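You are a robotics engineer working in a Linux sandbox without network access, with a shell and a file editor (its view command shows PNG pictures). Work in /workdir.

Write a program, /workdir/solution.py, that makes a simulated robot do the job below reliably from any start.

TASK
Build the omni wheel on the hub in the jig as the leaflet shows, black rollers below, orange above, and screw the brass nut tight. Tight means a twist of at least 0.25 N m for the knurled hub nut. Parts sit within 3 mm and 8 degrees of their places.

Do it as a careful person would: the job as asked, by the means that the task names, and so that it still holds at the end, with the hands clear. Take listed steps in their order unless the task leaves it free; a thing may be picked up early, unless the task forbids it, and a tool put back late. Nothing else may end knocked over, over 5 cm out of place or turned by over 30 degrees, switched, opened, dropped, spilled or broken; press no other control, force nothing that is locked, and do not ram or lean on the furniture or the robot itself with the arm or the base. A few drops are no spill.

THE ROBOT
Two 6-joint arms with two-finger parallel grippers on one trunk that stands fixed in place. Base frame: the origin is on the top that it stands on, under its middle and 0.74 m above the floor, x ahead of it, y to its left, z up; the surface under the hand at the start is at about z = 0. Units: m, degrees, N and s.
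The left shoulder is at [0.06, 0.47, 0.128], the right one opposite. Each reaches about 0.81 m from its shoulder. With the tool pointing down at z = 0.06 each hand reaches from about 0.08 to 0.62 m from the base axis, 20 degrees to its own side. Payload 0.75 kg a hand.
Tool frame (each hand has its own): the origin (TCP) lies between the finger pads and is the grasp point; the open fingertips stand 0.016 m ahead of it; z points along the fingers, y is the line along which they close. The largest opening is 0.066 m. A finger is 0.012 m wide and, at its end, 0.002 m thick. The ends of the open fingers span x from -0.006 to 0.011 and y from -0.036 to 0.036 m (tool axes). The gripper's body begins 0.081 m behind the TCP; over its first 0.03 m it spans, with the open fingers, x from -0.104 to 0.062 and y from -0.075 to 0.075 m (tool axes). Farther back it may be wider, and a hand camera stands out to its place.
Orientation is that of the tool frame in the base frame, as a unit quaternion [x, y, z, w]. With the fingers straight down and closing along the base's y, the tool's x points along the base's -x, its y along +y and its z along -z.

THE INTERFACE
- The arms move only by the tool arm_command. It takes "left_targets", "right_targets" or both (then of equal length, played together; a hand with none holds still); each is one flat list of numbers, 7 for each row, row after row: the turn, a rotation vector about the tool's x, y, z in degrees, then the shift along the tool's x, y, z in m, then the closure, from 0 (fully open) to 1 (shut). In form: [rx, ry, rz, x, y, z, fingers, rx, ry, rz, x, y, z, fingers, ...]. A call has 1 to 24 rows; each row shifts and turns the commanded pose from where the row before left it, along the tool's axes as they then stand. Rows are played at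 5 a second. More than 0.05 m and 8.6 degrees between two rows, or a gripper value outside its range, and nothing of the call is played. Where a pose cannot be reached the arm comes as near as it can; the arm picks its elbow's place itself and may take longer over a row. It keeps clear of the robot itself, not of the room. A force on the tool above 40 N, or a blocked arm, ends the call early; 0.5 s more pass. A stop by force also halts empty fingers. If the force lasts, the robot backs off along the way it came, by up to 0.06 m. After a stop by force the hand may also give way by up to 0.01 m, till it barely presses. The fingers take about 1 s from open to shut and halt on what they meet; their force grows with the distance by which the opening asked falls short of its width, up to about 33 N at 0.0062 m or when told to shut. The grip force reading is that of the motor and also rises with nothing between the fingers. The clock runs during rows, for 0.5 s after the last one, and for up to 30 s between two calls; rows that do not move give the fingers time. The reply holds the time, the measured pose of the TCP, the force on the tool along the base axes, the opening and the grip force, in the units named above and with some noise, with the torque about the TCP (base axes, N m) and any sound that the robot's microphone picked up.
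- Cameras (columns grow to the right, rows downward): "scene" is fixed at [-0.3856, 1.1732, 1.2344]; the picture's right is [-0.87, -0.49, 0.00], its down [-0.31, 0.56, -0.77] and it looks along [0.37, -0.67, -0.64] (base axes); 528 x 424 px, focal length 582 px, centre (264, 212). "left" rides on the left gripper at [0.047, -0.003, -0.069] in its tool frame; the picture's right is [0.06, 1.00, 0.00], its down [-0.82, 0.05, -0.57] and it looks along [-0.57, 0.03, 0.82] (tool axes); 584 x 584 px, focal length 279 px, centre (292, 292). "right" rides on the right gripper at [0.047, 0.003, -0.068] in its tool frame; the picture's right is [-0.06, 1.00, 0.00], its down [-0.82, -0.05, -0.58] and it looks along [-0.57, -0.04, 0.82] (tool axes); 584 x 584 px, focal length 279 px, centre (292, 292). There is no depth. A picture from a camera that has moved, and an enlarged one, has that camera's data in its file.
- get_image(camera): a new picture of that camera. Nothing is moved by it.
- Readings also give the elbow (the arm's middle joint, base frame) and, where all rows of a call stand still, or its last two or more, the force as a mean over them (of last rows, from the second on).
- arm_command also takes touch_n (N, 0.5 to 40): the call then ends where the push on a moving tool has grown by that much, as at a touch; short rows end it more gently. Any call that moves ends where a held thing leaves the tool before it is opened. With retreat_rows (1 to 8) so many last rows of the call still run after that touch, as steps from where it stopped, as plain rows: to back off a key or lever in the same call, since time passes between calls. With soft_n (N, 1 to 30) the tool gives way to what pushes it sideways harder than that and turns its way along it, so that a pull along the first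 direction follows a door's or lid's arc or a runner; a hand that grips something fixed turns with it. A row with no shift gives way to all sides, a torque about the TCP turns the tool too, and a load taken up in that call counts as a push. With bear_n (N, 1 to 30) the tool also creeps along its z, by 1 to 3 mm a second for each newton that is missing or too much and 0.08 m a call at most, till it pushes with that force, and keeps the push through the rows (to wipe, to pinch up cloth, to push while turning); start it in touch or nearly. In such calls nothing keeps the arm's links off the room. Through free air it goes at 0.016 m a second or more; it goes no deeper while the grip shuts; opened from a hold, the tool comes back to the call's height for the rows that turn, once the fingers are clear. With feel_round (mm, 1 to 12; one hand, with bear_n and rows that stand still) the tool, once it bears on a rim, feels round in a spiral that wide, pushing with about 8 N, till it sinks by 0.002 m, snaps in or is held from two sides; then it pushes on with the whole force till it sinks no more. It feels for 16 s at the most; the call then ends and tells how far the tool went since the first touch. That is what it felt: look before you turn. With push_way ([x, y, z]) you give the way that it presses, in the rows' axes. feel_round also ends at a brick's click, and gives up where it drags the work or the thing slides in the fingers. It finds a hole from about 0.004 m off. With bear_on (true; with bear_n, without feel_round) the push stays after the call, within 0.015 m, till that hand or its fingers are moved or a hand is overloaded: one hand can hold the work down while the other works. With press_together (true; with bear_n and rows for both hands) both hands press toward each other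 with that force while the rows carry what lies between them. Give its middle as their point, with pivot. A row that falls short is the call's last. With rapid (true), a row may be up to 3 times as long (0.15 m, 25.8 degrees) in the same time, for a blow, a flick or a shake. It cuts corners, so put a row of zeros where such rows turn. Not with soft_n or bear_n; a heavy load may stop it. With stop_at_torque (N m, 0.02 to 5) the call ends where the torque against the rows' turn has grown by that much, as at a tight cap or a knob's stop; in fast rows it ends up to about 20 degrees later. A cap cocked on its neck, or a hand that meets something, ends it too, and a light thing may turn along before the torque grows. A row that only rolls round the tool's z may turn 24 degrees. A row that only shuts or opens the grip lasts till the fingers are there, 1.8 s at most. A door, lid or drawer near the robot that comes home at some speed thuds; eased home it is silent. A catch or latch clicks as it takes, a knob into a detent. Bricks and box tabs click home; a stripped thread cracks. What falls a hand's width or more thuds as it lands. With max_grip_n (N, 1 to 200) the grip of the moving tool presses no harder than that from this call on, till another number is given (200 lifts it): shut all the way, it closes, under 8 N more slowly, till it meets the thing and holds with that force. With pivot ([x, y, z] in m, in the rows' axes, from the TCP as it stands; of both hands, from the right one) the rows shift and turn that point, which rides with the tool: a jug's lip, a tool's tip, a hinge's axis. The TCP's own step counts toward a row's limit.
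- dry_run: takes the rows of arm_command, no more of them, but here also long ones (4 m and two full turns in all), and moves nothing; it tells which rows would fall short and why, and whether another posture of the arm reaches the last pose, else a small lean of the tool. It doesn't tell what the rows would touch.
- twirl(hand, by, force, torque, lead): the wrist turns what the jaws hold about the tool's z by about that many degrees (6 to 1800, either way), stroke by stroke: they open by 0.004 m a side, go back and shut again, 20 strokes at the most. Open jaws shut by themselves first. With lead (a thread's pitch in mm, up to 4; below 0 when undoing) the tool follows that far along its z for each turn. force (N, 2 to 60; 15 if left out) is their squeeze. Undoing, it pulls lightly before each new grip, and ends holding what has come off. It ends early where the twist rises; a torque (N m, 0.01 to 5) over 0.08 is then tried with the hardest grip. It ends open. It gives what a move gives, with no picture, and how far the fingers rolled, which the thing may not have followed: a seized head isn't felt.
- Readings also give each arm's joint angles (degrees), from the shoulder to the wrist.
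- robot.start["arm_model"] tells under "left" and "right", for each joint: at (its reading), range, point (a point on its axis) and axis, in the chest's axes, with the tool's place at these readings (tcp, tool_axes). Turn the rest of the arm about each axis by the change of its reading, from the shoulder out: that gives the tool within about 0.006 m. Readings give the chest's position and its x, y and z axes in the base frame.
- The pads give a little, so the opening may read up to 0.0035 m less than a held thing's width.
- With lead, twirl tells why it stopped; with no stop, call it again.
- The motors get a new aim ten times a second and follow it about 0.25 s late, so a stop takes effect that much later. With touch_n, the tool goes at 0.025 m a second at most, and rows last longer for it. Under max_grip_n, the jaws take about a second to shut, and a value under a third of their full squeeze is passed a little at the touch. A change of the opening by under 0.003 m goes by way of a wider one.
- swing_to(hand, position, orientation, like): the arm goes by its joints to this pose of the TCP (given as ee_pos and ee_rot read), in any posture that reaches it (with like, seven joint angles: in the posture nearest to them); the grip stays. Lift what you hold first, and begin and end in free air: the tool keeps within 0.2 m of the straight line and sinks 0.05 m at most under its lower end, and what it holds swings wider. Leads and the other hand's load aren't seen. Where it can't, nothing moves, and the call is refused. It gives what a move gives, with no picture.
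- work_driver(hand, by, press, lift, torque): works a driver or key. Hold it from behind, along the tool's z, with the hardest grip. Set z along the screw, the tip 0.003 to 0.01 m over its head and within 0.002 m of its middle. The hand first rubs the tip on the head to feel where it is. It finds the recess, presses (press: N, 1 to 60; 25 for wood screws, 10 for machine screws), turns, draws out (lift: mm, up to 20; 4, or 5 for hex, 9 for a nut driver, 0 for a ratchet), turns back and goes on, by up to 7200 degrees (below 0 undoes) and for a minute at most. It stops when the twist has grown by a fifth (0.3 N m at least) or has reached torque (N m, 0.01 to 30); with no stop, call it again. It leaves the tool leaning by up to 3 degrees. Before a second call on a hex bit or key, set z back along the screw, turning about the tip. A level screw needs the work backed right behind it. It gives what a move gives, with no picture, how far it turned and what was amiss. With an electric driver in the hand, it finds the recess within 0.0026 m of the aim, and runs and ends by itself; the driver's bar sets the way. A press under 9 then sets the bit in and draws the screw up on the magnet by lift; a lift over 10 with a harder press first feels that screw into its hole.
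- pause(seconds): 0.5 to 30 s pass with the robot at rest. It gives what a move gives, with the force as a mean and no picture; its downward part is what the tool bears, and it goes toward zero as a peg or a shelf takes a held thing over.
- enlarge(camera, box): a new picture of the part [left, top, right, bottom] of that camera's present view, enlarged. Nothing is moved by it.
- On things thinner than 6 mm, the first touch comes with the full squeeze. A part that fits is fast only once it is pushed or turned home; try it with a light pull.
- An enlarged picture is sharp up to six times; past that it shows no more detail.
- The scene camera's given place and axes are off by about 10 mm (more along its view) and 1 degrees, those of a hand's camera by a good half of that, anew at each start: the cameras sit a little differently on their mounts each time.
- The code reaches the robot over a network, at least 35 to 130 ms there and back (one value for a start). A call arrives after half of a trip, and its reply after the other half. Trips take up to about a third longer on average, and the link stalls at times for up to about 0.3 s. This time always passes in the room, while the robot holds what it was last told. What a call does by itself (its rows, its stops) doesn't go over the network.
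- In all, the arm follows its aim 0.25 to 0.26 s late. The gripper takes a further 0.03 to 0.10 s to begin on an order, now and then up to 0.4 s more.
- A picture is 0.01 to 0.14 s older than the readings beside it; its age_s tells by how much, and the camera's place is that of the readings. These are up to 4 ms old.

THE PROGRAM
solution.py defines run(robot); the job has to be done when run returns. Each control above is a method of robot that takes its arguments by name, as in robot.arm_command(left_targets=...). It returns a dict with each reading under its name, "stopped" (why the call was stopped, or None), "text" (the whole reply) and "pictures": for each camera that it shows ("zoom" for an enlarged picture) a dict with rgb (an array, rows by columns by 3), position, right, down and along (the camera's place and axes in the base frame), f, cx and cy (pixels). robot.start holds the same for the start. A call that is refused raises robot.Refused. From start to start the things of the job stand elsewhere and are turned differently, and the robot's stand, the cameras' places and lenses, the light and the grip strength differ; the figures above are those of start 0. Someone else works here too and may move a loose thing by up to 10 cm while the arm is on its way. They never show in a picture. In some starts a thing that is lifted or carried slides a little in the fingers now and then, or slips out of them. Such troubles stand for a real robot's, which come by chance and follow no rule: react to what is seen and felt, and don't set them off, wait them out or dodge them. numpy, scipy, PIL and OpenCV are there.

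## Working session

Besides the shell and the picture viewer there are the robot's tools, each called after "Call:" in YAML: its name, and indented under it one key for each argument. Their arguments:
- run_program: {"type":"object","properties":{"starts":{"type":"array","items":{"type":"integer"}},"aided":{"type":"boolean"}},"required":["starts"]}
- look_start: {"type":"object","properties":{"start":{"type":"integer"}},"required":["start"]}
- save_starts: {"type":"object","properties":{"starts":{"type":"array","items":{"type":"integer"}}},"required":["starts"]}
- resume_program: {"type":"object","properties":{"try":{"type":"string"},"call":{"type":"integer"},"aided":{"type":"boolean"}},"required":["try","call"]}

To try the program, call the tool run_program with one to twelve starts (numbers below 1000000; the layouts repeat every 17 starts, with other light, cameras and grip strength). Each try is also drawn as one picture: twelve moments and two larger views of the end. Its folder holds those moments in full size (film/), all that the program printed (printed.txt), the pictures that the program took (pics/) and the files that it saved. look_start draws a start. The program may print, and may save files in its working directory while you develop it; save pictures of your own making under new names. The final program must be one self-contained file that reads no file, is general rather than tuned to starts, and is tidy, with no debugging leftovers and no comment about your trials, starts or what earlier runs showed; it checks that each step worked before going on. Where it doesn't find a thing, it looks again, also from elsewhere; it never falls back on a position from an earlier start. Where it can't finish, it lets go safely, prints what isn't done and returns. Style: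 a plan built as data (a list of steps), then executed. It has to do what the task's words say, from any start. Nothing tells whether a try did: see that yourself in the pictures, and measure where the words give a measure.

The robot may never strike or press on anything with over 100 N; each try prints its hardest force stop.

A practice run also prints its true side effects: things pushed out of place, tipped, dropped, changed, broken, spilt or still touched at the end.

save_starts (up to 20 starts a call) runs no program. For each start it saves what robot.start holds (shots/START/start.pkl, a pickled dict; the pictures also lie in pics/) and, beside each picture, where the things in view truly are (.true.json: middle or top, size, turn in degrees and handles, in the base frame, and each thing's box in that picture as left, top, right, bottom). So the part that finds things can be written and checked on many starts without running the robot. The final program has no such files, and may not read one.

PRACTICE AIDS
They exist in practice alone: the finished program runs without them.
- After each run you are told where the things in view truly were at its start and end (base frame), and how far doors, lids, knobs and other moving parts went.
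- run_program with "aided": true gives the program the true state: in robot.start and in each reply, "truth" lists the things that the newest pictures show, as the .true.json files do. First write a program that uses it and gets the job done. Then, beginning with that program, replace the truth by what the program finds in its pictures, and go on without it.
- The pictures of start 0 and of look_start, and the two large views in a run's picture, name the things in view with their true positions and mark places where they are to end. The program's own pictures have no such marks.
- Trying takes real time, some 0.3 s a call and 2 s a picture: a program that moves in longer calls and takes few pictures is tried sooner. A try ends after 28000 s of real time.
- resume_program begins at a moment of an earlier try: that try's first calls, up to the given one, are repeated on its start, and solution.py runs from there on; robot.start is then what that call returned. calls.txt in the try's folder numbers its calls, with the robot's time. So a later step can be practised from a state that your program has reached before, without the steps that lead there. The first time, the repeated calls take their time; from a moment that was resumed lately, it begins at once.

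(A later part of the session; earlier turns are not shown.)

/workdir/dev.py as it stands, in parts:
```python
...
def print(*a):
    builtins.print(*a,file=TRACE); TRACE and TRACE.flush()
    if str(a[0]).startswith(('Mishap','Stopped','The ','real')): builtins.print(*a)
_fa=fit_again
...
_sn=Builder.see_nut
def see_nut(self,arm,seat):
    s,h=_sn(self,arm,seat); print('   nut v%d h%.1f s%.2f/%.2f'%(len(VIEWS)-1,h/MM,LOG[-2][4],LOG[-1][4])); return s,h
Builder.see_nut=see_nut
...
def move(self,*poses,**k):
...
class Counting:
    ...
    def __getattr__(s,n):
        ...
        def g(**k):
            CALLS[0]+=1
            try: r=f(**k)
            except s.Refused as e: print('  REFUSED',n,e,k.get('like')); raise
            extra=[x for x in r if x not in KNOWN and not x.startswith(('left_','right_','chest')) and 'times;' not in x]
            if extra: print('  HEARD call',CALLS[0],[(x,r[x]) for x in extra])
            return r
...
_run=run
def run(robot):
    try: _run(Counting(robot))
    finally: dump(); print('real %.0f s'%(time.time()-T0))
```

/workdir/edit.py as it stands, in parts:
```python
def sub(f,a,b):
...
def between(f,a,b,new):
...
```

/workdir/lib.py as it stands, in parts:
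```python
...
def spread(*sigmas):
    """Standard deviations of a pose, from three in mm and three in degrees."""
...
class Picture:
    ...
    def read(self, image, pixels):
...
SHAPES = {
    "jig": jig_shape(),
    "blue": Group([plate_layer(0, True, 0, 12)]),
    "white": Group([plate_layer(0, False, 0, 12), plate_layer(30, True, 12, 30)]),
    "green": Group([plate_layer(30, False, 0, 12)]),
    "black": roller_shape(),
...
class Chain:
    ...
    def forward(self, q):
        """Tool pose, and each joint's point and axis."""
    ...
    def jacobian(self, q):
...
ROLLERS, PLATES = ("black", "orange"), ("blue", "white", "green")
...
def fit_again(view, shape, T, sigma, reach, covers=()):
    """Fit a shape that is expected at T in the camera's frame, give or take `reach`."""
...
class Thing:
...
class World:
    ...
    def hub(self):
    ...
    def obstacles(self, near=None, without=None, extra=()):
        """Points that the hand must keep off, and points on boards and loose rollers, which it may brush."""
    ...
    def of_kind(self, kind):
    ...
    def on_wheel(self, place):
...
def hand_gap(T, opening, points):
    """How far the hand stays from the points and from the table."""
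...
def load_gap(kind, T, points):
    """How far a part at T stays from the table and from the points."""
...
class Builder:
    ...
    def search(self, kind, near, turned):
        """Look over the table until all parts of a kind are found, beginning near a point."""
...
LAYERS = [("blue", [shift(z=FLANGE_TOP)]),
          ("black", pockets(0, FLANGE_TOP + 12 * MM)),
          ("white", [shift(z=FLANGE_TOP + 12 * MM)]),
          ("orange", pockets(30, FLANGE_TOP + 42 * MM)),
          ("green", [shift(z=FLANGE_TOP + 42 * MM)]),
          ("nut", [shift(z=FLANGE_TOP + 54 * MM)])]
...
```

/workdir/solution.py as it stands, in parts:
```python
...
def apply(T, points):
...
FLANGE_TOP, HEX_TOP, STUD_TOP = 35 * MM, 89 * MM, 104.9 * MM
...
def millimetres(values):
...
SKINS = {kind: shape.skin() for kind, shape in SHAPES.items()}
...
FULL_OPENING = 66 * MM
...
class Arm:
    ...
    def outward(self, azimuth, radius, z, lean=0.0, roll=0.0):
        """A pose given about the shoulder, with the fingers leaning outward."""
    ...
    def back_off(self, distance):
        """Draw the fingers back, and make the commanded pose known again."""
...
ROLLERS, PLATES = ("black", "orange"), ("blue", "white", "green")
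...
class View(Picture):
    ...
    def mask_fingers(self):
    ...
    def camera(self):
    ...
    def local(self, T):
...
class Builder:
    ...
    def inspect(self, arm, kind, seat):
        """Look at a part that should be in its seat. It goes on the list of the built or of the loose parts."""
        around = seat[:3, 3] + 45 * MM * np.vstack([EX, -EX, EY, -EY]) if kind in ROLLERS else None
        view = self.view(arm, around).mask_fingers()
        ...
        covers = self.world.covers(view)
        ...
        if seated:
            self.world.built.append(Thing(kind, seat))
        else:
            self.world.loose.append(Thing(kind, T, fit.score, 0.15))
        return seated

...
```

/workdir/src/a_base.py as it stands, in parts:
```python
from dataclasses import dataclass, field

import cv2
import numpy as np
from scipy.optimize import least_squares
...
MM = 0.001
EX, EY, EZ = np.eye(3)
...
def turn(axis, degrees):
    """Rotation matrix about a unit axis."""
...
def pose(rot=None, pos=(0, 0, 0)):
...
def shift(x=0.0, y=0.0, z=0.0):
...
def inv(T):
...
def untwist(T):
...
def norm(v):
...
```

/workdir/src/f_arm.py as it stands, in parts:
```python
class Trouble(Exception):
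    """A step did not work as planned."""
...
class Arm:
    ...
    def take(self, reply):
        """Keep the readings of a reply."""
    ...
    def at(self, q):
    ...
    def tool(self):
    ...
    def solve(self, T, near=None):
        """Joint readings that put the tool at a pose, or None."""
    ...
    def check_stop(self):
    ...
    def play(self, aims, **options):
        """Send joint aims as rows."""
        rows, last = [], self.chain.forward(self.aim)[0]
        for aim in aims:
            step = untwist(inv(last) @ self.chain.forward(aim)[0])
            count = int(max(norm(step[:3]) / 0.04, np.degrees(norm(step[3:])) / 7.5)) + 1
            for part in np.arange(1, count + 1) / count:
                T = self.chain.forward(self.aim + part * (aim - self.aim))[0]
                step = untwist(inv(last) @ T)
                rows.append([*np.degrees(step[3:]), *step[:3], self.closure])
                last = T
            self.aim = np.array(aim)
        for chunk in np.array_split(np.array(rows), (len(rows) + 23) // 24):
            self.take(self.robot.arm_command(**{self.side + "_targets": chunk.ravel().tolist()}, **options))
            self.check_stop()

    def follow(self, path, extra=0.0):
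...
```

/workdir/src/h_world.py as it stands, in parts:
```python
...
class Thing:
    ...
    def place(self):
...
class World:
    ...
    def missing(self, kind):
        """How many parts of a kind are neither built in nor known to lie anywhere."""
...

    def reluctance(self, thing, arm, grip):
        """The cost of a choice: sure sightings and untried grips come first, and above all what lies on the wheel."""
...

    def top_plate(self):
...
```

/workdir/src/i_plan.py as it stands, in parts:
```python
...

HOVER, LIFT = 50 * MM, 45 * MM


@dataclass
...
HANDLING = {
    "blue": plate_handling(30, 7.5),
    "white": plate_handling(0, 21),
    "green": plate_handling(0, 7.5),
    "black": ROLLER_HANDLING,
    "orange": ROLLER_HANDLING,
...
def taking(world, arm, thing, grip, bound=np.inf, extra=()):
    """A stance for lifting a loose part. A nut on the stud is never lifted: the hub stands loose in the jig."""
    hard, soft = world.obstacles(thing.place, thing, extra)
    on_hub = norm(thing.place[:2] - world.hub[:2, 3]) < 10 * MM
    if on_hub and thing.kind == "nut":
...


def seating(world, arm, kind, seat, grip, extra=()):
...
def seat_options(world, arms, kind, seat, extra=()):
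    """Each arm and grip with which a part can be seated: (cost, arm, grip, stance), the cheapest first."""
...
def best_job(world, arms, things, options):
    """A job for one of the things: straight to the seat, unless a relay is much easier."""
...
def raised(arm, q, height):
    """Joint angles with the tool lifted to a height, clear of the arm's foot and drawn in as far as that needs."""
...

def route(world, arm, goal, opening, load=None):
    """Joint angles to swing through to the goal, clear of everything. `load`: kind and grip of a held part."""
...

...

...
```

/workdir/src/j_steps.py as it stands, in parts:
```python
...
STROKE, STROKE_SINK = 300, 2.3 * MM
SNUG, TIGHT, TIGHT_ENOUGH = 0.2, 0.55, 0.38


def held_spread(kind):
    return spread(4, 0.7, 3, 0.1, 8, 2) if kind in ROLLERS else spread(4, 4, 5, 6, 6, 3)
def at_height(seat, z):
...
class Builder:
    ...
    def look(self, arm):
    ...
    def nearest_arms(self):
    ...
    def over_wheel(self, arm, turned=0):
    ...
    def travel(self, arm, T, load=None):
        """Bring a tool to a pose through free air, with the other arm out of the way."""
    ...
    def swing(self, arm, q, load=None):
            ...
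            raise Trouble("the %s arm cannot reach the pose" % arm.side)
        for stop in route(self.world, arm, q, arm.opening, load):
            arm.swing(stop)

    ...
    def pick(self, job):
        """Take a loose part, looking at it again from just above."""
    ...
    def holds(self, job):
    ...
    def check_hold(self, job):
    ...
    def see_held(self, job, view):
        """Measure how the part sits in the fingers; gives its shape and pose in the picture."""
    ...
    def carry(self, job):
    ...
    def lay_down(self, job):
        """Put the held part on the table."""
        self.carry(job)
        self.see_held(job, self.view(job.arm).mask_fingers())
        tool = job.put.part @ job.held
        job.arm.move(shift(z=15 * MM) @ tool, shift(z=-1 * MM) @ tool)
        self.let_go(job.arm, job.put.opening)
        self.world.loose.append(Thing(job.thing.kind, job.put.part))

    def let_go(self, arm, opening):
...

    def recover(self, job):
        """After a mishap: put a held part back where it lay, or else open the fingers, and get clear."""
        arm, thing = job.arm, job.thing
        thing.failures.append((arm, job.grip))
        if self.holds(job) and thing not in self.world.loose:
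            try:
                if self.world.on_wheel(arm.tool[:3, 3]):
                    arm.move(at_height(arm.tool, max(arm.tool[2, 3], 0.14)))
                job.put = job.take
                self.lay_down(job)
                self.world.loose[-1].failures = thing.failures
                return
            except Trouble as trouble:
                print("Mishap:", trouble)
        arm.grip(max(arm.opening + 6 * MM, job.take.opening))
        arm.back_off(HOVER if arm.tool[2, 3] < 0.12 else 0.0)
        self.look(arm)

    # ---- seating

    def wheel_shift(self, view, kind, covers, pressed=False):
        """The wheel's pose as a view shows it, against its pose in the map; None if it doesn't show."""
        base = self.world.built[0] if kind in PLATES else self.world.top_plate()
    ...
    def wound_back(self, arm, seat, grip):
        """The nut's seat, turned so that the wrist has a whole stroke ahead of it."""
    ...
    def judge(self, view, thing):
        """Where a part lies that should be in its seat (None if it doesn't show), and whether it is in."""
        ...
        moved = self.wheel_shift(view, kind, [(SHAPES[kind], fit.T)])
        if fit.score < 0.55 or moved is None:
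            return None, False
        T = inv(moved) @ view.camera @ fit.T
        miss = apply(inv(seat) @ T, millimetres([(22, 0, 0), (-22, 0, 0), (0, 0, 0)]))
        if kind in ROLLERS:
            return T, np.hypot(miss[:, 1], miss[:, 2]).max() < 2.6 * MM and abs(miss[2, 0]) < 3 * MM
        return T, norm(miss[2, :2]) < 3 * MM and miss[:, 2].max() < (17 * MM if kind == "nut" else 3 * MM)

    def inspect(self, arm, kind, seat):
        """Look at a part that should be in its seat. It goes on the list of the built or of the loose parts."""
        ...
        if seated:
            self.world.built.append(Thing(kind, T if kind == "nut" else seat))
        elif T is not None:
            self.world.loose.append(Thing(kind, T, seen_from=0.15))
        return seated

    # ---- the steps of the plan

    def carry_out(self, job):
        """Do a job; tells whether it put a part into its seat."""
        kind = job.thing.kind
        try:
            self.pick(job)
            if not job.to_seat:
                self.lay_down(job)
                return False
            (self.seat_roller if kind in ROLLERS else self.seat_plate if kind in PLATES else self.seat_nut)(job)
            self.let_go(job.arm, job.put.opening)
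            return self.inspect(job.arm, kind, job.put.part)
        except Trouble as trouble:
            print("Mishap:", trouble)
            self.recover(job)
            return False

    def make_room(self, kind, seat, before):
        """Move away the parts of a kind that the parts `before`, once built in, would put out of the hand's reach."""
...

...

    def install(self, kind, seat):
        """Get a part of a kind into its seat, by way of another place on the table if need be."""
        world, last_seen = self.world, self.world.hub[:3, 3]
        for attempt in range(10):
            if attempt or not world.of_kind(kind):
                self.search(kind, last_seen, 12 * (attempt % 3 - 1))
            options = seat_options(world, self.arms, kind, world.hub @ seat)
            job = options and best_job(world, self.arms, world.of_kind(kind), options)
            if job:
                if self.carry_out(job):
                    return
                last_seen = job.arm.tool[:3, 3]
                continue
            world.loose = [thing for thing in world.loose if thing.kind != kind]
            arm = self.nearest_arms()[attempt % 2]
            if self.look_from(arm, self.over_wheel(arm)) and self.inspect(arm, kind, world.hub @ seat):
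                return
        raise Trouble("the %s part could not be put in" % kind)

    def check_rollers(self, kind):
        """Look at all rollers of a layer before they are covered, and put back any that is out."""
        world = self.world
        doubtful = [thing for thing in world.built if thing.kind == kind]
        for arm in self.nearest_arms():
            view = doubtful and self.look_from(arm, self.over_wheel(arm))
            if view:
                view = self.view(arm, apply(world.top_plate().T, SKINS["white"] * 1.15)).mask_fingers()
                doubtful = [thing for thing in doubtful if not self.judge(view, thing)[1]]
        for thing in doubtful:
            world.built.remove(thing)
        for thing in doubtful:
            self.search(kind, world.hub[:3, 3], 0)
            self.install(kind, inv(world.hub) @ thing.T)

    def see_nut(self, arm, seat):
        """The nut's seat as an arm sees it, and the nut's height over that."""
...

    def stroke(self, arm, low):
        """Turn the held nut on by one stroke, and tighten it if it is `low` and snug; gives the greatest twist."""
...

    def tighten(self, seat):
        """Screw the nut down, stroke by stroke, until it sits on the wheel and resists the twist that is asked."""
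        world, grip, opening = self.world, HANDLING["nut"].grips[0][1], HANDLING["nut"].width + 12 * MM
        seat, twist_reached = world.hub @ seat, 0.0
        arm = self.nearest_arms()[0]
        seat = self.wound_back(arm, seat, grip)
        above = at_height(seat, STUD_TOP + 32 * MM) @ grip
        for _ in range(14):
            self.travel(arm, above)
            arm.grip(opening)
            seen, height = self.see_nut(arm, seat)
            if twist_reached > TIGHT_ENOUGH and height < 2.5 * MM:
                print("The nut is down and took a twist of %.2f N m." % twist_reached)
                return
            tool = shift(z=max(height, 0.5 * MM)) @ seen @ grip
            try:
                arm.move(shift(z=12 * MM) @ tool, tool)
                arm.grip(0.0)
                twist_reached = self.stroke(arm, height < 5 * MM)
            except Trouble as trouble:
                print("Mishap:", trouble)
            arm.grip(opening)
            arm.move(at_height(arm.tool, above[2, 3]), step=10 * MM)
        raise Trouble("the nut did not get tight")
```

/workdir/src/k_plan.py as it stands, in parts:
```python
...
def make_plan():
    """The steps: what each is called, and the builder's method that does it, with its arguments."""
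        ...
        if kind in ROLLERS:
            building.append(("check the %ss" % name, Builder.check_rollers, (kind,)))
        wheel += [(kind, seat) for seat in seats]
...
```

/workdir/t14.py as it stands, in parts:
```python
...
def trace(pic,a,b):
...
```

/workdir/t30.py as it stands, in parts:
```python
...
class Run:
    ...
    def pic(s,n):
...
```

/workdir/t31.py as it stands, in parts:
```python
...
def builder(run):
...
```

```bash
cd /workdir; cat edit.py; python - <<'E'
from edit import *
sub('src/a_base.py','from dataclasses import dataclass, field\n','from dataclasses import dataclass, field\nfrom heapq import heappop, heappush\nfrom itertools import product\n')
sub('src/f_arm.py','''        rows, last = [], self.chain.forward(self.aim)[0]
        for aim in aims:
            step = untwist(inv(last) @ self.chain.forward(aim)[0])
            count = int(max(norm(step[:3]) / 0.04, np.degrees(norm(step[3:])) / 7.5)) + 1
            for part in np.arange(1, count + 1) / count:
                T = self.chain.forward(self.aim + part * (aim - self.aim))[0]
                step = untwist(inv(last) @ T)
                rows.append([*np.degrees(step[3:]), *step[:3], self.closure])
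                last = T
            self.aim = np.array(aim)
        for chunk in np.array_split(np.array(rows), (len(rows) + 23) // 24):
            self.take(self.robot.arm_command(**{self.side + "_targets": chunk.ravel().tolist()}, **options))
            self.check_stop()
''','''        path = [self.aim]
        for aim in aims:
            speeds = [self.chain.jacobian(q)[1] @ (aim - path[-1]) for q in np.linspace(path[-1], aim, 3)]
            count = int(max(max(norm(v[:3]) / 0.04, np.degrees(norm(v[3:])) / 7) for v in speeds)) + 1
            path += list(np.linspace(path[-1], aim, count + 1)[1:])
        poses = [self.chain.forward(q)[0] for q in path]
        steps = np.array([untwist(inv(a) @ b) for a, b in zip(poses, poses[1:])])
        rows = np.column_stack([np.degrees(steps[:, 3:]), steps[:, :3], np.full(len(steps), self.closure)])
        for part in np.array_split(np.arange(len(rows)), (len(rows) + 23) // 24):
            try:
                self.take(self.robot.arm_command(**{self.side + "_targets": rows[part].ravel().tolist()}, **options))
            except self.robot.Refused as refusal:
                raise Trouble("a move of the %s arm was refused: %s" % (self.side, refusal))
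            self.aim = path[part[-1] + 1]
            self.check_stop()
''')
s=open('src/i_plan.py').read()
s=s[:s.index('def route(')]+'''def waypoints(arm, goal):
    """Postures to pass on the way to a goal: waist, reach and roll of the raised ends, in every mixture."""
    found = []
    for height in (0.1, 0.16, 0.22):
        ends = [raised(arm, q, height) for q in (arm.q, goal)]
        for waist, reach, roll in product(ends + [arm.parked], ends + [arm.parked], ends):
            q = np.concatenate([waist[:1], reach[1:5], roll[5:]])
            if all(np.abs(q - other).max() > 0.01 for other in [arm.q, goal] + found):
                found.append(q)
    return found


def route(world, arm, goal, load=None):
    """Joint angles to swing through to the goal, clear of everything. `load`: kind and grip of a held part."""
    points = np.vstack(world.obstacles())

    def gap(q):
        T = arm.at(q)
        near = points[(np.linalg.norm(points - T[:3, 3], axis=1) < 0.3) & (points[:, 2] > T[2, 3] - 0.1)]
        return min(hand_gap(T, arm.opening, near), load_gap(load[0], T @ inv(load[1]), near) if load else 1.0)

    def length(a, b):
        return np.degrees(np.abs(b - a) * (1, 1, 1, 0.5, 0.5, 0.2)).max()

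    def risk(a, b):
        """The share of its room that a swing gives up. Close by tight ends it cannot have the whole room."""
        count, first, last = int(length(a, b) / 1.5) + 2, gap(a), gap(b)
        worst = 0.0 if b is goal else max(0.0, 0.7 * (1 - last / ROOM))
        for k in range(1, count):
            if worst >= GREATEST_RISK:
                break
            wanted = min(ROOM, *(end - 0.3 * abs(end) + 0.3 * MM * away for end, away in ((first, k), (last, count - k))))
            worst = max(worst, (wanted - gap(a + (b - a) * k / count)) / max(wanted, 5 * MM))
        return worst

    if risk(arm.q, goal) == 0:
        return [goal]
    stops, reached, queue = [arm.q, goal, *waypoints(arm, goal)], set(), [(0.0, 0.0, True, [0])]
    while queue:
        estimate, cost, checked, way = heappop(queue)
        here = stops[way[-1]]
        if way[-1] in reached:
            continue
        if not checked:
            danger = risk(stops[way[-2]], here)
            if danger < GREATEST_RISK:
                heappush(queue, (estimate + 20 * danger, cost + 20 * danger, True, way))
        elif here is goal:
            return [stops[k] for k in way[1:]]
        else:
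            reached.add(way[-1])
            for k, q in enumerate(stops):
                onward = cost + 1 + length(here, q) / 40
                heappush(queue, (onward + (q is not goal) + length(q, goal) / 40, onward, False, way + [k]))
    raise Trouble("there is no clear way for the %s arm" % arm.side)
'''
s=s.replace('HOVER, LIFT = 50 * MM, 45 * MM\n','HOVER, LIFT = 50 * MM, 45 * MM\nROOM, GREATEST_RISK = 20 * MM, 0.6\n')
open('src/i_plan.py','w').write(s)
sub('src/j_steps.py','route(self.world, arm, q, arm.opening, load)','route(self.world, arm, q, load)')
sub('dev.py',"and 'times;' not in x]","and 'times;' not in x and 'joints allow' not in x]")
E
./build.sh; cat > t33.py <<'E'
from t31 import *
import time,sys
np.set_printoptions(precision=0,suppress=True,linewidth=200)
b=builder('019_start1'); w=b.world
print([(t.kind,t.place*1000) for t in w.loose])
wheel=[(k,s) for k,ss in LAYERS for s in ss]
w.built+=[Thing(k,w.hub@s) for k,s in wheel[:11]]
w.loose=[t for t in w.loose if t.kind in('orange','green','nut') and not w.on_wheel(t.place)]
w.loose.append(Thing('orange',pose(turn(EZ,20),(0.1216,0.018,0.0127))))
for th in w.of_kind('orange'):
  for arm in b.arms:
    for gi in (0,1,3):
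        grip=HANDLING['orange'].grips[gi][1]
        put=seating(w,arm,'orange',w.hub@wheel[11][1],grip); take=taking(w,arm,th,grip)
        if not(put and take): continue
        t=time.time(); res=[]
        for q0,q1,load in ((arm.parked,arm.solve(take.tool@shift(z=-HOVER)),None),(arm.solve(shift(z=take.rise)@take.tool),arm.solve(shift(z=put.rise)@put.tool),('orange',grip)),(arm.solve(put.tool@shift(z=-HOVER)),arm.solve(take.tool@shift(z=-HOVER)),None)):
            arm.q=q0; arm.opening=0.03
            if load: w.loose.remove(th)
            try: r=route(w,arm,q1,load); res.append(len(r))
            except Trouble: res.append('X')
            if load: w.loose.append(th)
        print(th.place*1000,arm.side,gi,res,'%.1fs'%(time.time()-t))
E
OMP_NUM_THREADS=1 OPENBLAS_NUM_THREADS=1 python t33.py
```

```text
def sub(f,a,b):
    f='src/'+f if not f.startswith(('src/','dev')) else f
    s=open(f).read(); assert s.count(a)==1,(f,s.count(a),a); open(f,'w').write(s.replace(a,b))
def between(f,a,b,new):
    f='src/'+f if not f.startswith(('src/','dev')) else f
    s=open(f).read(); i=s.index(a); j=s.index(b,i+1) if b else len(s); open(f,'w').write(s[:i]+new+s[j:])
[('blue', array([229., 200.,  -0.])), ('black', array([208., 520.,  13.])), ('black', array([428., 461.,  12.])), ('black', array([260., 425.,  19.])), ('nut', array([422., 377.,  -1.])), ('black', array([120., 336.,  10.])), ('orange', array([196.,  42.,  11.])), ('orange', array([121.,  20.,  12.])), ('white', array([ 158., -134.,   -1.])), ('black', array([415., 228.,  13.])), ('black', array([387.,  83.,  11.])), ('green', array([ 364., -113.,   -1.])), ('orange', array([ 235., -469.,   12.])), ('orange', array([ 403., -387.,   12.])), ('orange', array([  25., -202.,   12.])), ('orange', array([ 434., -266.,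   14.]))]
[121.  20.  12.] left 3 [2, 2, 2] 4.5s
[ 235. -469.   12.] right 0 [1, 1, 1] 0.3s
[ 235. -469.   12.] right 1 [1, 1, 1] 0.3s
[ 235. -469.   12.] right 3 [1, 1, 1] 0.3s
[ 403. -387.   12.] right 0 [1, 1, 1] 0.2s
[ 403. -387.   12.] right 1 [1, 1, 1] 0.3s
[ 403. -387.   12.] right 3 [1, 1, 1] 0.2s
[  25. -202.   12.] right 0 [1, 2, 2] 1.1s
[  25. -202.   12.] right 1 [1, 2, 2] 1.8s
[  25. -202.   12.] right 3 [1, 2, 2] 1.5s
[ 434. -266.   14.] right 0 [1, 1, 1] 0.2s
[ 434. -266.   14.] right 1 [1, 1, 2] 0.5s
[ 434. -266.   14.] right 3 [1, 1, 1] 0.2s
[122.  18.  13.] left 0 [2, 2, 2] 2.6s
[122.  18.  13.] right 0 [1, 2, 2] 1.8s
```

```bash
cd /workdir; cat > t34.py <<'E'
from t30 import *
import sys,re
np.set_printoptions(precision=1,suppress=True,linewidth=200)
wheel=[(k,s) for k,ss in LAYERS for s in ss]
for name in ('021_start1','021_start3'):
    r=Run(name); lines=[l for l in open(r.d+'/trace.txt') if 'judge' in l]
    seen=set()
    for l in lines:
        n=int(re.search(r'v(\d+)',l).group(1)); kind=l.split()[2]
        if n in seen: continue
        seen.add(n)
        fits=r.fits(n); pic=r.pic(n)
        if kind in('green',) or len(fits)>3: continue
        # hub pose in camera from first cover
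        covers=fits[0][4]; hubc=covers[0][1]
        nb=len(covers)   # jig + built
        covers=covers+[(SHAPES[kind],fits[0][2])]
        out=[]
        for k,s in wheel[nb:]:
            if k not in ROLLERS: break
            T=hubc@s
            f=fit_again(pic,SHAPES[k],T,spread(2,2,2,0.1,0.7,2),3*MM,covers)
            g=fit_again(pic,SHAPES[k],T,spread(4,4,8,0.1,8,8),8*MM,covers)
            out.append('%.2f/%.2f(%d)'%(f.score,g.score,f.count))
        print(name,n,kind,'true %.2f(%d)'%(max(fits[0][3],fits[1][3]),[x for x in r.LOG if x[0]==n][0][5]),*out)
E
OMP_NUM_THREADS=1 OPENBLAS_NUM_THREADS=1 python t34.py; python show.py 021_start3 73,75,77,110 2 584
```

```text
021_start1 10 blue true 0.83(265) 0.00/0.00(0) 0.20/0.22(77) 0.33/0.39(62) 0.46/0.50(57) 0.33/0.35(76) 0.00/0.00(0)
021_start1 14 black true 0.78(92) 0.32/0.65(32) 0.00/0.00(0) 0.00/0.00(0) 0.00/0.00(0) 0.19/0.17(9)
021_start1 18 black true 0.77(94) 0.00/0.00(0) 0.00/0.00(0) 0.00/0.00(0) 0.00/0.00(0)
021_start1 22 black true 0.75(93) 0.00/0.00(0) 0.00/0.00(0) 0.00/0.00(0)
021_start1 26 black true 0.76(88) 0.00/0.00(0) 0.00/0.00(0)
021_start1 30 black true 0.73(94) 0.02/0.10(9)
021_start1 34 black true 0.75(83)
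021_start1 46 white true 0.86(430) 0.00/0.00(0) 0.00/0.00(0) 0.36/0.36(81) 0.35/0.46(63) 0.31/0.57(51) 0.38/0.37(75)
021_start1 51 orange true 0.86(80) 0.00/0.00(0) 0.00/0.00(0) 0.00/0.00(0) 0.00/0.00(0) 0.57/0.00(8)
021_start1 55 orange true 0.87(91) 0.42/0.64(32) 0.00/0.00(0) 0.00/0.00(0) 0.00/0.00(0)
021_start1 60 orange true 0.90(80) 0.22/0.00(8) 0.00/0.00(0) 0.00/0.00(0)
021_start1 65 orange true 0.79(93) 0.00/0.00(0) 0.00/0.00(0)
021_start1 76 orange true 0.90(76) 0.11/0.20(28)
021_start1 80 orange true 0.81(82)
021_start3 5 blue true 0.82(265) 0.00/0.00(0) 0.00/0.00(0) 0.33/0.34(80) 0.31/0.43(47) 0.36/0.42(59) 0.36/0.40(75)
021_start3 11 black true 0.80(97) 0.32/0.49(18) 0.00/0.00(0) 0.00/0.00(0) 0.00/0.00(0) 0.00/0.00(0)
021_start3 15 black true 0.85(81) 0.00/0.00(0) 0.00/0.00(0) 0.00/0.00(0) 0.00/0.00(0)
021_start3 20 black true 0.83(83) 0.00/0.20(0) 0.00/0.00(0) 0.00/0.00(0)
021_start3 24 black true 0.86(103) 0.09/0.28(12) 0.00/0.00(0)
021_start3 28 black true 0.86(81) 0.39/0.00(8)
021_start3 30 black true 0.23(75)
021_start3 34 black true 0.87(88)
021_start3 43 white true 0.89(463) 0.00/0.00(0) 0.00/0.00(0) 0.31/0.43(81) 0.38/0.69(50) 0.44/0.51(60) 0.32/0.38(72)
021_start3 49 orange true 0.87(94) 0.00/0.00(0) 0.00/0.00(0) 0.00/0.00(0) 0.00/0.00(0) 0.00/0.00(0)
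021_start3 53 orange true 0.90(76) 0.76/0.80(22) 0.00/0.00(0) 0.00/0.00(0) 0.00/0.00(0)
021_start3 57 orange true 0.89(78) 0.00/0.79(0) 0.00/0.00(0) 0.00/0.00(0)
021_start3 61 orange true 0.84(89) 0.00/0.00(0) 0.00/0.00(0)
021_start3 66 orange true 0.89(83) 0.24/0.33(19)
021_start3 73 orange true 0.83(102)
021_start3 110 orange true 0.84(96)
021_start3 116 orange true 0.83(94)
```

View /workdir/tmp/m1.png

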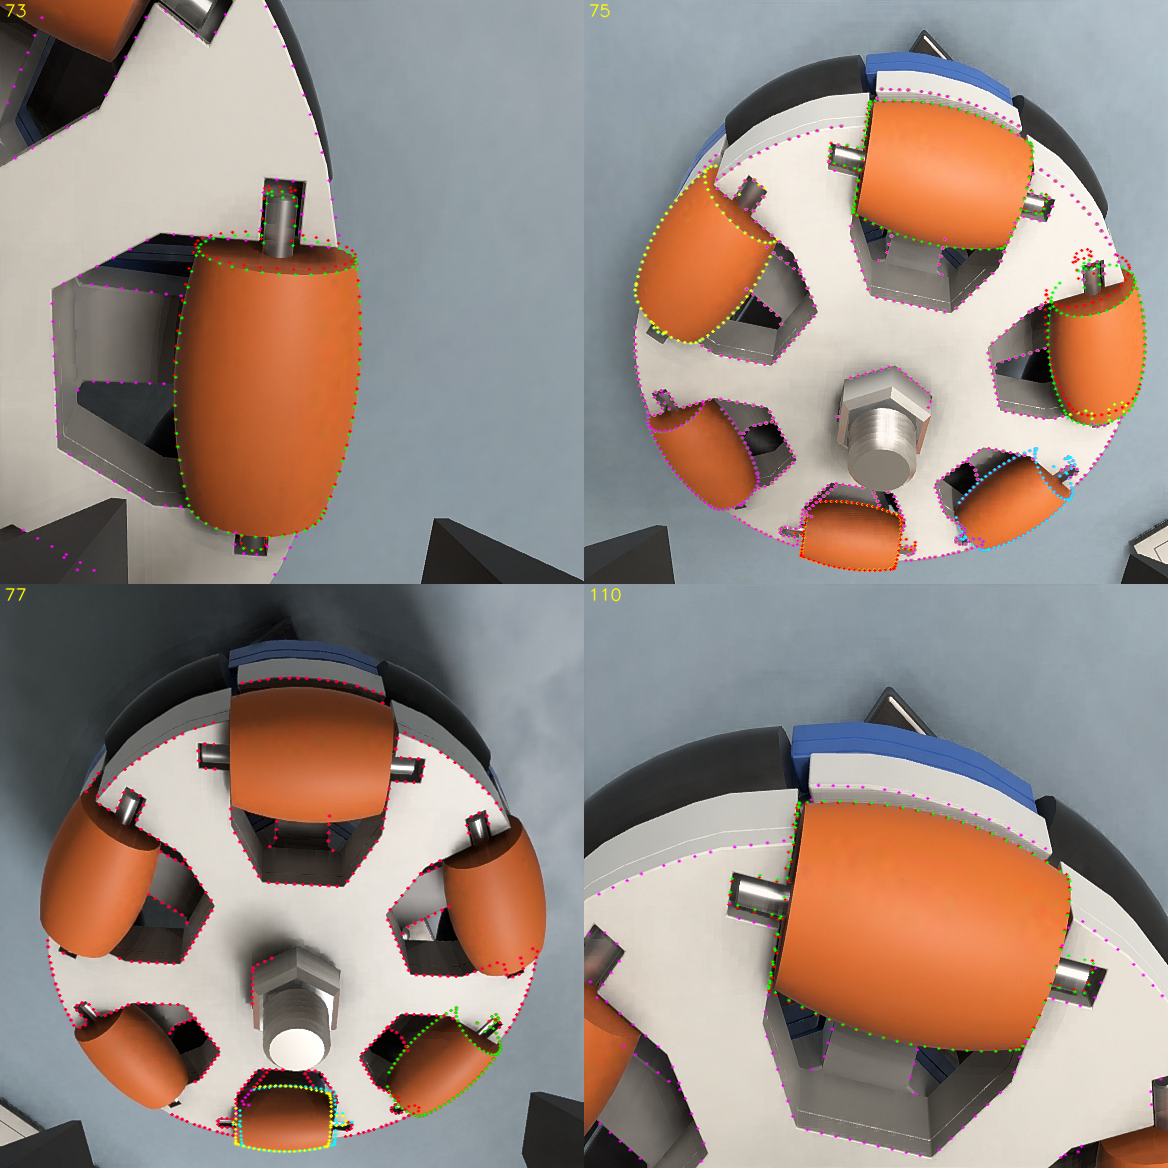

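```bash
cd /workdir; grep -v 'HEARD.*joints allow' runs/021_start3/trace.txt | cut -c1-200 | sed -n 1,75p; grep -v 'HEARD.*joints allow' runs/021_start4/trace.txt | head -20;  grep -v 'HEARD.*joints allow' runs/021_start0/trace.txt | head
```

```text
survey 2s [327.9  90.4   0. ] [1, 1, 1, 6, 6, 1] [ 0.1  0.1 -0.5] [-0.1 -0.1 -0.1]
SEAT blue left cost 3 from [175.2 274.   -0.2] lean 8/8 v0 call 2 t3
    m v1 (-1.2 2.1 93.9) 1.1deg s0.77/0.77 Fz-8 [-1.7 -0.2 -1.   0.1 -0.7 -0.2]
    m v2 (-0.6 -0.1 75.1) 0.3deg s0.78/0.75 Fz-5 [-1.6 -0.2 -1.1  0.1 -0.7 -0.2]
    m v3 (0.3 -0.3 58.1) 0.1deg s0.79/0.80 Fz0 [-1.7 -0.2 -1.   0.  -0.6 -0.2]
    m v4 (0.2 -0.3 43.4) 0.5deg s0.76/0.86 Fz1 [-1.6 -0.4 -1.  -0.1 -0.6 -0.3]
   judge v5 blue [ 0.   0.2  0.4 -0.1 -0.1 -0.1] 0.81 0.82 0.77 OK
SEAT black left cost 2 from [406.2 582.6  12.8] lean 0/0 v6 call 23 t34
    m v7 (-0.9 -0.9 32.8) 0.2deg s0.85/0.84 Fz5 [-1.8 -0.1  0.6 -0.  -0.4  0.1]
    P v8 (-0.3 -1.8 4.6) 1.8deg s0.77/0.77 Fz6 [-1.7 -0.1  0.5  0.  -0.9  0.2]
    P v9 (-0.4 -1.7 4.5) 0.7deg s0.75/0.74 Fz8 [-1.7 -0.   0.5 -0.  -1.  -0.1]
    P v10 (0.9 0.0 0.0) 1.3deg s0.74/0.80 Fz0 [-1.8 -0.   0.7 -0.  -0.8 -0. ]
   judge v11 black [ 0.7  0.   0.3 -0.  -0.1  0.4] 0.79 0.80 0.87 OK
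SEAT black left cost 3 from [346.  309.5  12.4] lean 0/0 v12 call 44 t76
    m v13 (2.6 -2.6 32.2) 0.6deg s0.86/0.82 Fz-0 [-0.2 -0.   0.4 -0.  -0.2 -0.1]
    P v14 (-0.4 0.3 2.0) 2.1deg s0.74/0.81 Fz3 [-0.   0.   0.4  0.  -1.2  0.1]
   judge v15 black [-0.3  0.2  0.5 -0.   0.2 -0.3] 0.85 0.85 0.88 OK
SEAT black left cost 7 from [457.8 317.1  13.5] lean 16/16 v16 call 58 t292
    m v17 (-1.2 -2.1 33.0) 0.5deg s0.83/0.83 Fz4 [-3.3 -0.1  1.4  0.1 -0.8  0.3]
    P v18 (-0.9 -0.2 3.8) 2.3deg s0.75/0.79 Fz-2 [-3.6 -0.1  1.7  0.2 -0.7  0.5]
    P v19 (1.2 0.3 -0.8) 1.3deg s0.66/0.69 Fz-1 [-3.6 -0.1  1.7  0.2 -0.3  0.5]
   judge v20 black [ 0.   0.4  1.  -0.   0.2  0.1] 0.82 0.83 0.89 OK
SEAT black left cost 9 from [474.9 438.   13. ] lean 9/8 v21 call 75 t796
    m v22 (-2.9 -0.6 24.8) 1.5deg s0.88/0.78 Fz-0 [ 1.4 -0.  -6.4 -0.1  0.5  0.7]
    P v23 (0.7 -0.1 -0.7) 1.2deg s0.80/0.83 Fz-2 [ 1.5 -0.1 -6.8 -0.1  1.2  0.8]
   judge v24 black [ 0.4  0.4  0.4  0.  -0.1  0.9] 0.68 0.86 0.80 OK
SEAT black left cost 10 from [469.6 246.   13.5] lean 7/8 v25 call 91 t867
    m v26 (3.2 -1.0 18.9) 2.1deg s0.84/0.81 Fz-1 [ 1.1 -0.1  0.3 -0.   0.1  0.2]
    P v27 (0.1 -0.1 1.0) 1.2deg s0.74/0.83 Fz-0 [ 1.1  0.   0.4  0.   0.2 -0. ]
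   judge v28 black [ 0.2 -0.2  0.3 -0.   0.1 -0.8] 0.86 0.86 0.86 OK
   judge v30 black None 0.12 0.23 0.90 NOT-IN
SEAT black left cost 3 from [382.1 172.5  12.1] lean 0/0 v31 call 111 t949
    m v32 (-1.9 -2.8 32.7) 8.4deg s0.86/0.83 Fz-1 [-2.6 -0.   3.3  0.   8.7  0.7]
    P v33 (-0.9 0.3 0.5) 0.3deg s0.72/0.81 Fz1 [-2.6 -0.1  3.4  0.   8.5  0.6]
   judge v34 black [-0.8 -0.3  0.5 -0.  -0.1  0. ] 0.87 0.86 0.88 OK
   judge v36 black [ 0.5 -0.5 -0.4 -0.1 -0.1  0.1] 0.80 0.77 0.84 OK
   judge v36 black [-0.1  0.2  0.5 -0.1 -0.2  0. ] 0.73 0.73 0.84 OK
   judge v36 black [ 0.1  0.3  0.2 -0.2 -0.1  0.1] 0.81 0.81 0.84 OK
   judge v36 black [ 0.2  0.2  0.2 -0.1  0.1  0. ] 0.84 0.84 0.85 OK
   judge v36 black [ 0.5  0.5 -0.1 -0.1 -0.1 -1.1] 0.85 0.84 0.84 OK
   judge v36 black [-0.5 -0.4  0.2 -0.2 -0.1 -0.1] 0.89 0.89 0.84 OK
SEAT white left cost 1 from [135.8  25.5  -0.2] lean 8/8 v37 call 130 t1056
    m v38 (4.7 -0.2 73.5) 6.0deg s0.81/0.78 Fz-7 [-0.5 -0.1 -0.2  0.1  6.  -0.1]
    m v39 (2.7 1.4 64.0) 0.1deg s0.81/0.80 Fz-1 [-0.6 -0.  -0.1  0.1  6.2 -0.1]
    m v40 (-0.5 -0.9 67.0) 0.3deg s0.81/0.73 Fz3 [-0.6 -0.  -0.1  0.1  6.2 -0.2]
    m v41 (0.5 1.1 41.7) 0.5deg s0.83/0.73 Fz-7 [-0.6 -0.  -0.1  0.1  6.3 -0.1]
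    m v42 (-0.0 -0.1 28.9) 0.7deg s0.83/0.81 Fz-6 [-0.5 -0.  -0.1  0.1  6.  -0.1]
   judge v43 white [ 0.3 -0.2  0.8 -0.1 -0.3 -0.1] 0.89 0.89 0.79 OK
SEAT orange left cost 10 from [305.  -46.1  11.8] lean 1/0 v44 call 153 t1199
    m v45 (0.8 -0.2 31.1) 0.5deg s0.86/0.85 Fz4 [ 0.9 -0.   0.1 -0.  -0.   0.2]
    P v46 (-0.9 -1.6 4.4) 0.6deg s0.77/0.82 Fz6 [ 0.8  0.   0.3 -0.  -0.2  0.1]
    P v47 (-0.7 -1.2 3.9) 0.5deg s0.76/0.85 Fz8 [ 0.8  0.   0.3 -0.  -0.3  0. ]
    P v48 (-0.2 -0.1 0.2) 1.3deg s0.70/0.85 Fz2 [ 1.  -0.  -0.  -0.   0.1 -0.2]
   judge v49 orange [-0.6 -0.   1.  -0.   0.2 -0.3] 0.87 0.87 0.89 OK
SEAT orange right cost 9 from [424.1 -11.2  14. ] lean 17/16 v50 call 173 t1348
    m v51 (-1.0 -0.6 33.7) 0.3deg s0.88/0.82 Fz2 [-0.2  0.1  0.1 -0.  -0.  -0.1]
    P v52 (-0.1 0.1 2.2) 0.8deg s0.81/0.87 Fz-4 [-0.4  0.1  0.4 -0.  -0.2 -0.1]
   judge v53 orange [-0.1 -0.1  1.2  0.1  0.3 -0.7] 0.88 0.90 0.90 OK
SEAT orange right cost 4 from [  63.5 -274.1   13.6] lean 2/0 v54 call 189 t1433
    m v55 (-0.0 2.0 31.3) 1.0deg s0.86/0.86 Fz-5 [-1.6  0.1 -1.  -0.  -0.5  0. ]
    P v56 (-0.4 0.0 0.2) 0.7deg s0.69/0.90 Fz-3 [-1.3  0.1 -1.4 -0.   0.2 -0.2]
   judge v57 orange [-1.  -0.1  1.   0.   0.3  0.2] 0.87 0.89 0.89 OK
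SEAT orange right cost 9 from [ 334.3 -398.6   13.2] lean 11/8 v58 call 202 t1495
    m v59 (-3.3 0.2 32.1) 0.3deg s0.86/0.86 Fz-5 [-0.3  0.1 -1.  -0.  -0.1 -0.2]
    P v60 (0.4 -0.2 2.2) 0.8deg s0.76/0.90 Fz-5 [-0.4  0.1 -0.9 -0.  -0.2 -0.2]
   judge v61 orange [ 0.4 -0.1  1.2 -0.   0.2  0.8] 0.84 0.84 0.93 OK
SEAT orange right cost 21 from [ 135.9 -278.1   13.1] lean 21/24 v62 call 215 t1556
Mishap: there is no clear way for the right arm
SEAT orange right cost 21 from [ 451.  -361.2   13. ] lean 19/24 v63 call 218 t1570
  REFUSED swing_to it found no way there; nothing moved [53.4236954098063, 54.28929447590962, 0.0, 25.56316015951239, 16.762449264478313, 80.70149860809249, 146.710070780151]
    m v64 (-3.6 -0.7 31.7) 1.5deg s0.89/0.88 Fz3 [-1.2  0.2 -1.7  0.  -1.  -0. ]
    P v65 (-0.5 -0.2 1.0) 0.8deg s0.85/0.87 Fz2 [-1.3  0.2 -1.5 -0.1 -1.3  0.1]
   judge v66 orange [-0.3 -0.3  0.6  0.  -0.1  0.6] 0.89 0.89 0.90 OK
RELAY orange right cost 7 from [ 135.9 -278.1   13.1] lean 3/0 v67 call 232 t1655
SEAT orange left cost 1 from [150.    6.   12.7] lean 0/0 v69 call 244 t1714
survey 2s [332.4  41.7   0. ] [1, 1, 1, 6, 6, 1] [-0.  -0.   0.1] [0.  0.  0.1]
SEAT blue left cost 4 from [218.6  34.7   0.1] lean 8/8 v0 call 2 t4
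    m v1 (1.1 2.0 89.0) 4.2deg s0.79/0.71 Fz1 [-0.2  0.1 -1.  -0.5  4.3  0.1]
    m v2 (-1.7 0.2 82.9) 0.3deg s0.78/0.71 Fz-3 [-0.2  0.  -1.  -0.5  4.3  0.1]
    m v3 (-0.7 -0.9 58.7) 0.2deg s0.78/0.70 Fz-4 [-0.1  0.  -1.  -0.5  4.3  0. ]
    m v4 (0.5 0.1 44.0) 0.5deg s0.76/0.76 Fz2 [-0.1 -0.1 -1.1 -0.6  4.3  0. ]
   judge v5 blue [-0.1  0.1  0.1 -0.  -0.1  0. ] 0.83 0.83 0.70 OK
SEAT black left cost 2 from [397.7 219.9  12.2] lean 1/0 v6 call 24 t45
    m v7 (-1.3 1.6 33.1) 0.7deg s0.80/0.74 Fz-1 [-0.3 -0.1  0.   0.  -0.1  0.1]
    P v8 (-0.7 -0.8 2.7) 2.0deg s0.73/0.78 Fz5 [-0.3 -0.1  0.  -0.  -0.2 -0.1]
```

```bash
cd /workdir; python - <<'E'
from edit import *
sub('j_steps.py','''        self.carry(job)
        self.see_held(job, self.view(job.arm).mask_fingers())
        tool''','''        self.carry(job)
        try:
            self.see_held(job, self.view(job.arm).mask_fingers())
        except Trouble:
            self.check_hold(job)
        tool''')
between('j_steps.py','    def recover(','    # ---- seating','''    def recover(self, job):
        """After a mishap: put a held part back where it lay, or else open the fingers, and get clear.

        A part that is already on the hub is let go there, since pulling at it could lift the hub out of the jig.
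        """
        arm, thing = job.arm, job.thing
        thing.failures.append((arm, job.grip))
        if self.holds(job) and thing not in self.world.loose and not self.world.caught(thing.kind, arm.tool @ inv(job.held)):
            try:
                if self.world.on_wheel(arm.tool[:3, 3]):
                    arm.move(at_height(arm.tool, max(arm.tool[2, 3], 0.14)))
                job.put = job.take
                self.lay_down(job)
                self.world.loose[-1].failures = thing.failures
                return
            except Trouble as trouble:
                print("Mishap:", trouble)
        arm.grip(max(arm.opening + 6 * MM, job.take.opening))
        arm.back_off(HOVER if arm.tool[2, 3] < 0.12 else 0.0)
        self.look(arm)

''')
sub('h_world.py','''    def reluctance(''','''    def on_hub(self, place):
        return norm(place[:2] - self.hub[:2, 3]) < 10 * MM

    def caught(self, kind, T):
        """Whether a plate is down on the hub's hexagon, or the nut on its thread."""
        return kind not in ROLLERS and self.on_hub(T[:3, 3]) and T[2, 3] < (STUD_TOP if kind == "nut" else HEX_TOP - 4 * MM)

    def filled(self, seat):
        return any(norm(thing.place - seat[:3, 3]) < 5 * MM for thing in self.built[1:])

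    def reluctance(''')
sub('i_plan.py','on_hub = norm(thing.place[:2] - world.hub[:2, 3]) < 10 * MM','on_hub = world.on_hub(thing.place)')
sub('j_steps.py','''        if fit.score < 0.55 or moved is None:
            return None, False
        T = inv(moved) @ view.camera @ fit.T
        miss = apply(inv(seat) @ T, millimetres([(22, 0, 0), (-22, 0, 0), (0, 0, 0)]))
        if kind in ROLLERS:
''','''        if fit.score < 0.55 or fit.count < 40 or moved is None:
            return None, False
        T = inv(moved) @ view.camera @ fit.T
        miss = apply(inv(seat) @ T, millimetres([(22, 0, 0), (-22, 0, 0), (0, 0, 0)]))
        if kind in ROLLERS:
            eye = apply(inv(seat), view.camera[:3, 3])
            miss -= eye * np.clip(miss[2] @ eye / (eye @ eye), -DEPTH_DOUBT, DEPTH_DOUBT)
''')
sub('j_steps.py','''SNUG, TIGHT, TIGHT_ENOUGH = 0.2, 0.55, 0.38
''','''SNUG, TIGHT, TIGHT_ENOUGH = 0.2, 0.55, 0.38
# The share by which a roller's distance from the camera, judged by its size, may be off.
DEPTH_DOUBT = 0.02
''')
sub('j_steps.py','''    # ---- the steps of the plan
''','''    def examine(self, kind, seat):
        """Bring a hand over a seat to see whether a part that is on no list sits in it."""
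        for _, arm, _, put in seat_options(self.world, self.arms, kind, seat)[:1]:
            self.travel(arm, put.tool @ shift(z=-HOVER))
            arm.grip(FULL_OPENING if kind == "nut" else put.opening)
            self.inspect(arm, kind, seat)

    # ---- the steps of the plan
''')
between('j_steps.py','    def carry_out(','    def make_room','''    def carry_out(self, job):
        kind = job.thing.kind
        try:
            self.pick(job)
            if job.to_seat:
                (self.seat_roller if kind in ROLLERS else self.seat_plate if kind in PLATES else self.seat_nut)(job)
                self.let_go(job.arm, job.put.opening)
                self.inspect(job.arm, kind, job.put.part)
            else:
                self.lay_down(job)
        except Trouble as trouble:
            print("Mishap:", trouble)
            self.recover(job)

''')
sub('j_steps.py','''            self.world.built.append(Thing(kind, T if kind == "nut" else seat))
        elif T is not None:
            self.world.loose.append(Thing(kind, T, seen_from=0.15))
        return seated
''','''            self.world.built.append(Thing(kind, seat))
        elif T is not None:
            self.world.loose.append(Thing(kind, T, seen_from=0.15))
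''')
between('j_steps.py','    def install(','    def see_nut','''    def install(self, kind, seat):
        """Get a part of a kind into its seat, by way of another place on the table if need be."""
        world, seat, last_seen = self.world, self.world.hub @ seat, self.world.hub[:3, 3]
        for attempt in range(8):
            unsure = world.missing(kind) > 0 and (attempt or not world.of_kind(kind))
            if unsure and world.on_wheel(last_seen) and not world.filled(seat):
                self.examine(kind, seat)
            if world.filled(seat):
                return
            if unsure:
                self.search(kind, last_seen, 12 * (attempt % 3 - 1))
            options = seat_options(world, self.arms, kind, seat)
            job = options and best_job(world, self.arms, world.of_kind(kind), options)
            if job:
                self.carry_out(job)
                last_seen = job.arm.tool[:3, 3]
            else:
                world.loose, last_seen = [thing for thing in world.loose if thing.kind != kind], world.hub[:3, 3]
        if not world.filled(seat):
            raise Trouble("the %s part could not be put in" % kind)

    def check_rollers(self, kind, seats):
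        """Look at all rollers of a layer before they are covered, and put back any that is out."""
        world, arm = self.world, self.nearest_arms()[0]
        world.loose = [thing for thing in world.loose if thing.kind != kind]
        self.travel(arm, arm.outward(*self.over_wheel(arm)))
        arm.grip(FULL_OPENING)
        view = self.view(arm, apply(world.top_plate().T, SKINS["white"] * 1.15)).mask_fingers()
        world.built = [thing for thing in world.built if thing.kind != kind or self.judge(view, thing)[1]]
        for seat in seats:
            self.install(kind, seat)

''')
between('j_steps.py','    def see_nut','    def stroke','''    def see_nut(self, arm, seat, height):
        """The nut's seat as an arm sees it, and the nut's height over that, which was `height` when last seen."""
        view, shape = self.view(arm).mask_fingers(), SHAPES["nut"]
        fit = fit_again(view, shape, view.local(shift(z=height) @ seat), spread(2, 2, 4, 1, 1, 0.1), 4 * MM)
        moved = self.wheel_shift(view, "nut", [(shape, fit.T)])
        if fit.score < 0.45 or moved is None:
            self.world.built.pop()
            raise Trouble("the nut is not seen on the stud")
        return moved @ seat, (view.camera @ fit.T - moved @ seat)[2, 3]

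''')
between('j_steps.py','    def tighten',None,'''    def tighten(self, seat):
        """Screw the nut down, stroke by stroke, until it sits on the wheel and resists the twist that is asked."""
        self.install("nut", seat)
        grip, opening = HANDLING["nut"].grips[0][1], HANDLING["nut"].width + 12 * MM
        arm, height, twist_reached = self.nearest_arms()[0], 10 * MM, 0.0
        seat = self.wound_back(arm, self.world.hub @ seat, grip)
        above = at_height(seat, STUD_TOP + 32 * MM) @ grip
        for _ in range(14):
            self.travel(arm, above)
            arm.grip(opening)
            seen, height = self.see_nut(arm, seat, height)
            if twist_reached > TIGHT_ENOUGH and height < 2.5 * MM:
                print("The nut is down and took a twist of %.2f N m." % twist_reached)
                return
            tool = shift(z=max(height, 0.5 * MM)) @ seen @ grip
            try:
                arm.move(shift(z=12 * MM) @ tool, tool)
                arm.grip(0.0)
                twist_reached = self.stroke(arm, height < 5 * MM)
            except Trouble as trouble:
                print("Mishap:", trouble)
            arm.grip(opening)
            arm.move(at_height(arm.tool, above[2, 3]), step=10 * MM)
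        raise Trouble("the nut did not get tight")
''')
sub('k_plan.py','Builder.check_rollers, (kind,))','Builder.check_rollers, (kind, seats))')
between('k_plan.py','def run(',None,'''def succeeds(builder, name, method, arguments):
    """Carry out one step, with two more tries if it fails."""
    for _ in range(3):
        try:
            method(builder, *arguments)
            return True
        except Trouble as trouble:
            print("Could not %s: %s." % (name, trouble))
    return False


def run(robot):
    builder, plan = Builder(robot), make_plan()
    while plan and succeeds(builder, *plan[0]):
        plan.pop(0)
    succeeds(builder, "take the hands away", Builder.stand_clear, ())
    print("Not done: %s." % "; ".join(step[0] for step in plan) if plan else "The wheel is built and the nut is tight.")
''')
sub('dev.py','''def see_nut(self,arm,seat):
    s,h=_sn(self,arm,seat)''','''def see_nut(self,arm,seat,h):
    s,h=_sn(self,arm,seat,h)''')
sub('dev.py',"('Mishap','Stopped','The ','real')","('Mishap','Could','Not done','The ','real')")
E
grep -n "nut" src/h_world.py src/i_plan.py | head -20; ls states; ./mk.sh; ls -la solution.py
```

```text
src/h_world.py:5:LOOSE_KINDS = (*PLATES, *ROLLERS, "nut")
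src/h_world.py:121:        """Whether a plate is down on the hub's hexagon, or the nut on its thread."""
src/h_world.py:122:        return kind not in ROLLERS and self.on_hub(T[:3, 3]) and T[2, 3] < (STUD_TOP if kind == "nut" else HEX_TOP - 4 * MM)
src/i_plan.py:42:    "nut": Handling(41.4 * MM,
src/i_plan.py:112:    """A stance for lifting a loose part. A nut on the stud is never lifted: the hub stands loose in the jig."""
src/i_plan.py:115:    if on_hub and thing.kind == "nut":
src/i_plan.py:130:    grips = HANDLING[kind].grips[:1 if kind == "nut" else None]
k355735856.state
k569064512.state
k702583599.state
k917236377.state
-rw-r--r-- 1 agent agent 341102 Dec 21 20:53 solution.py
```

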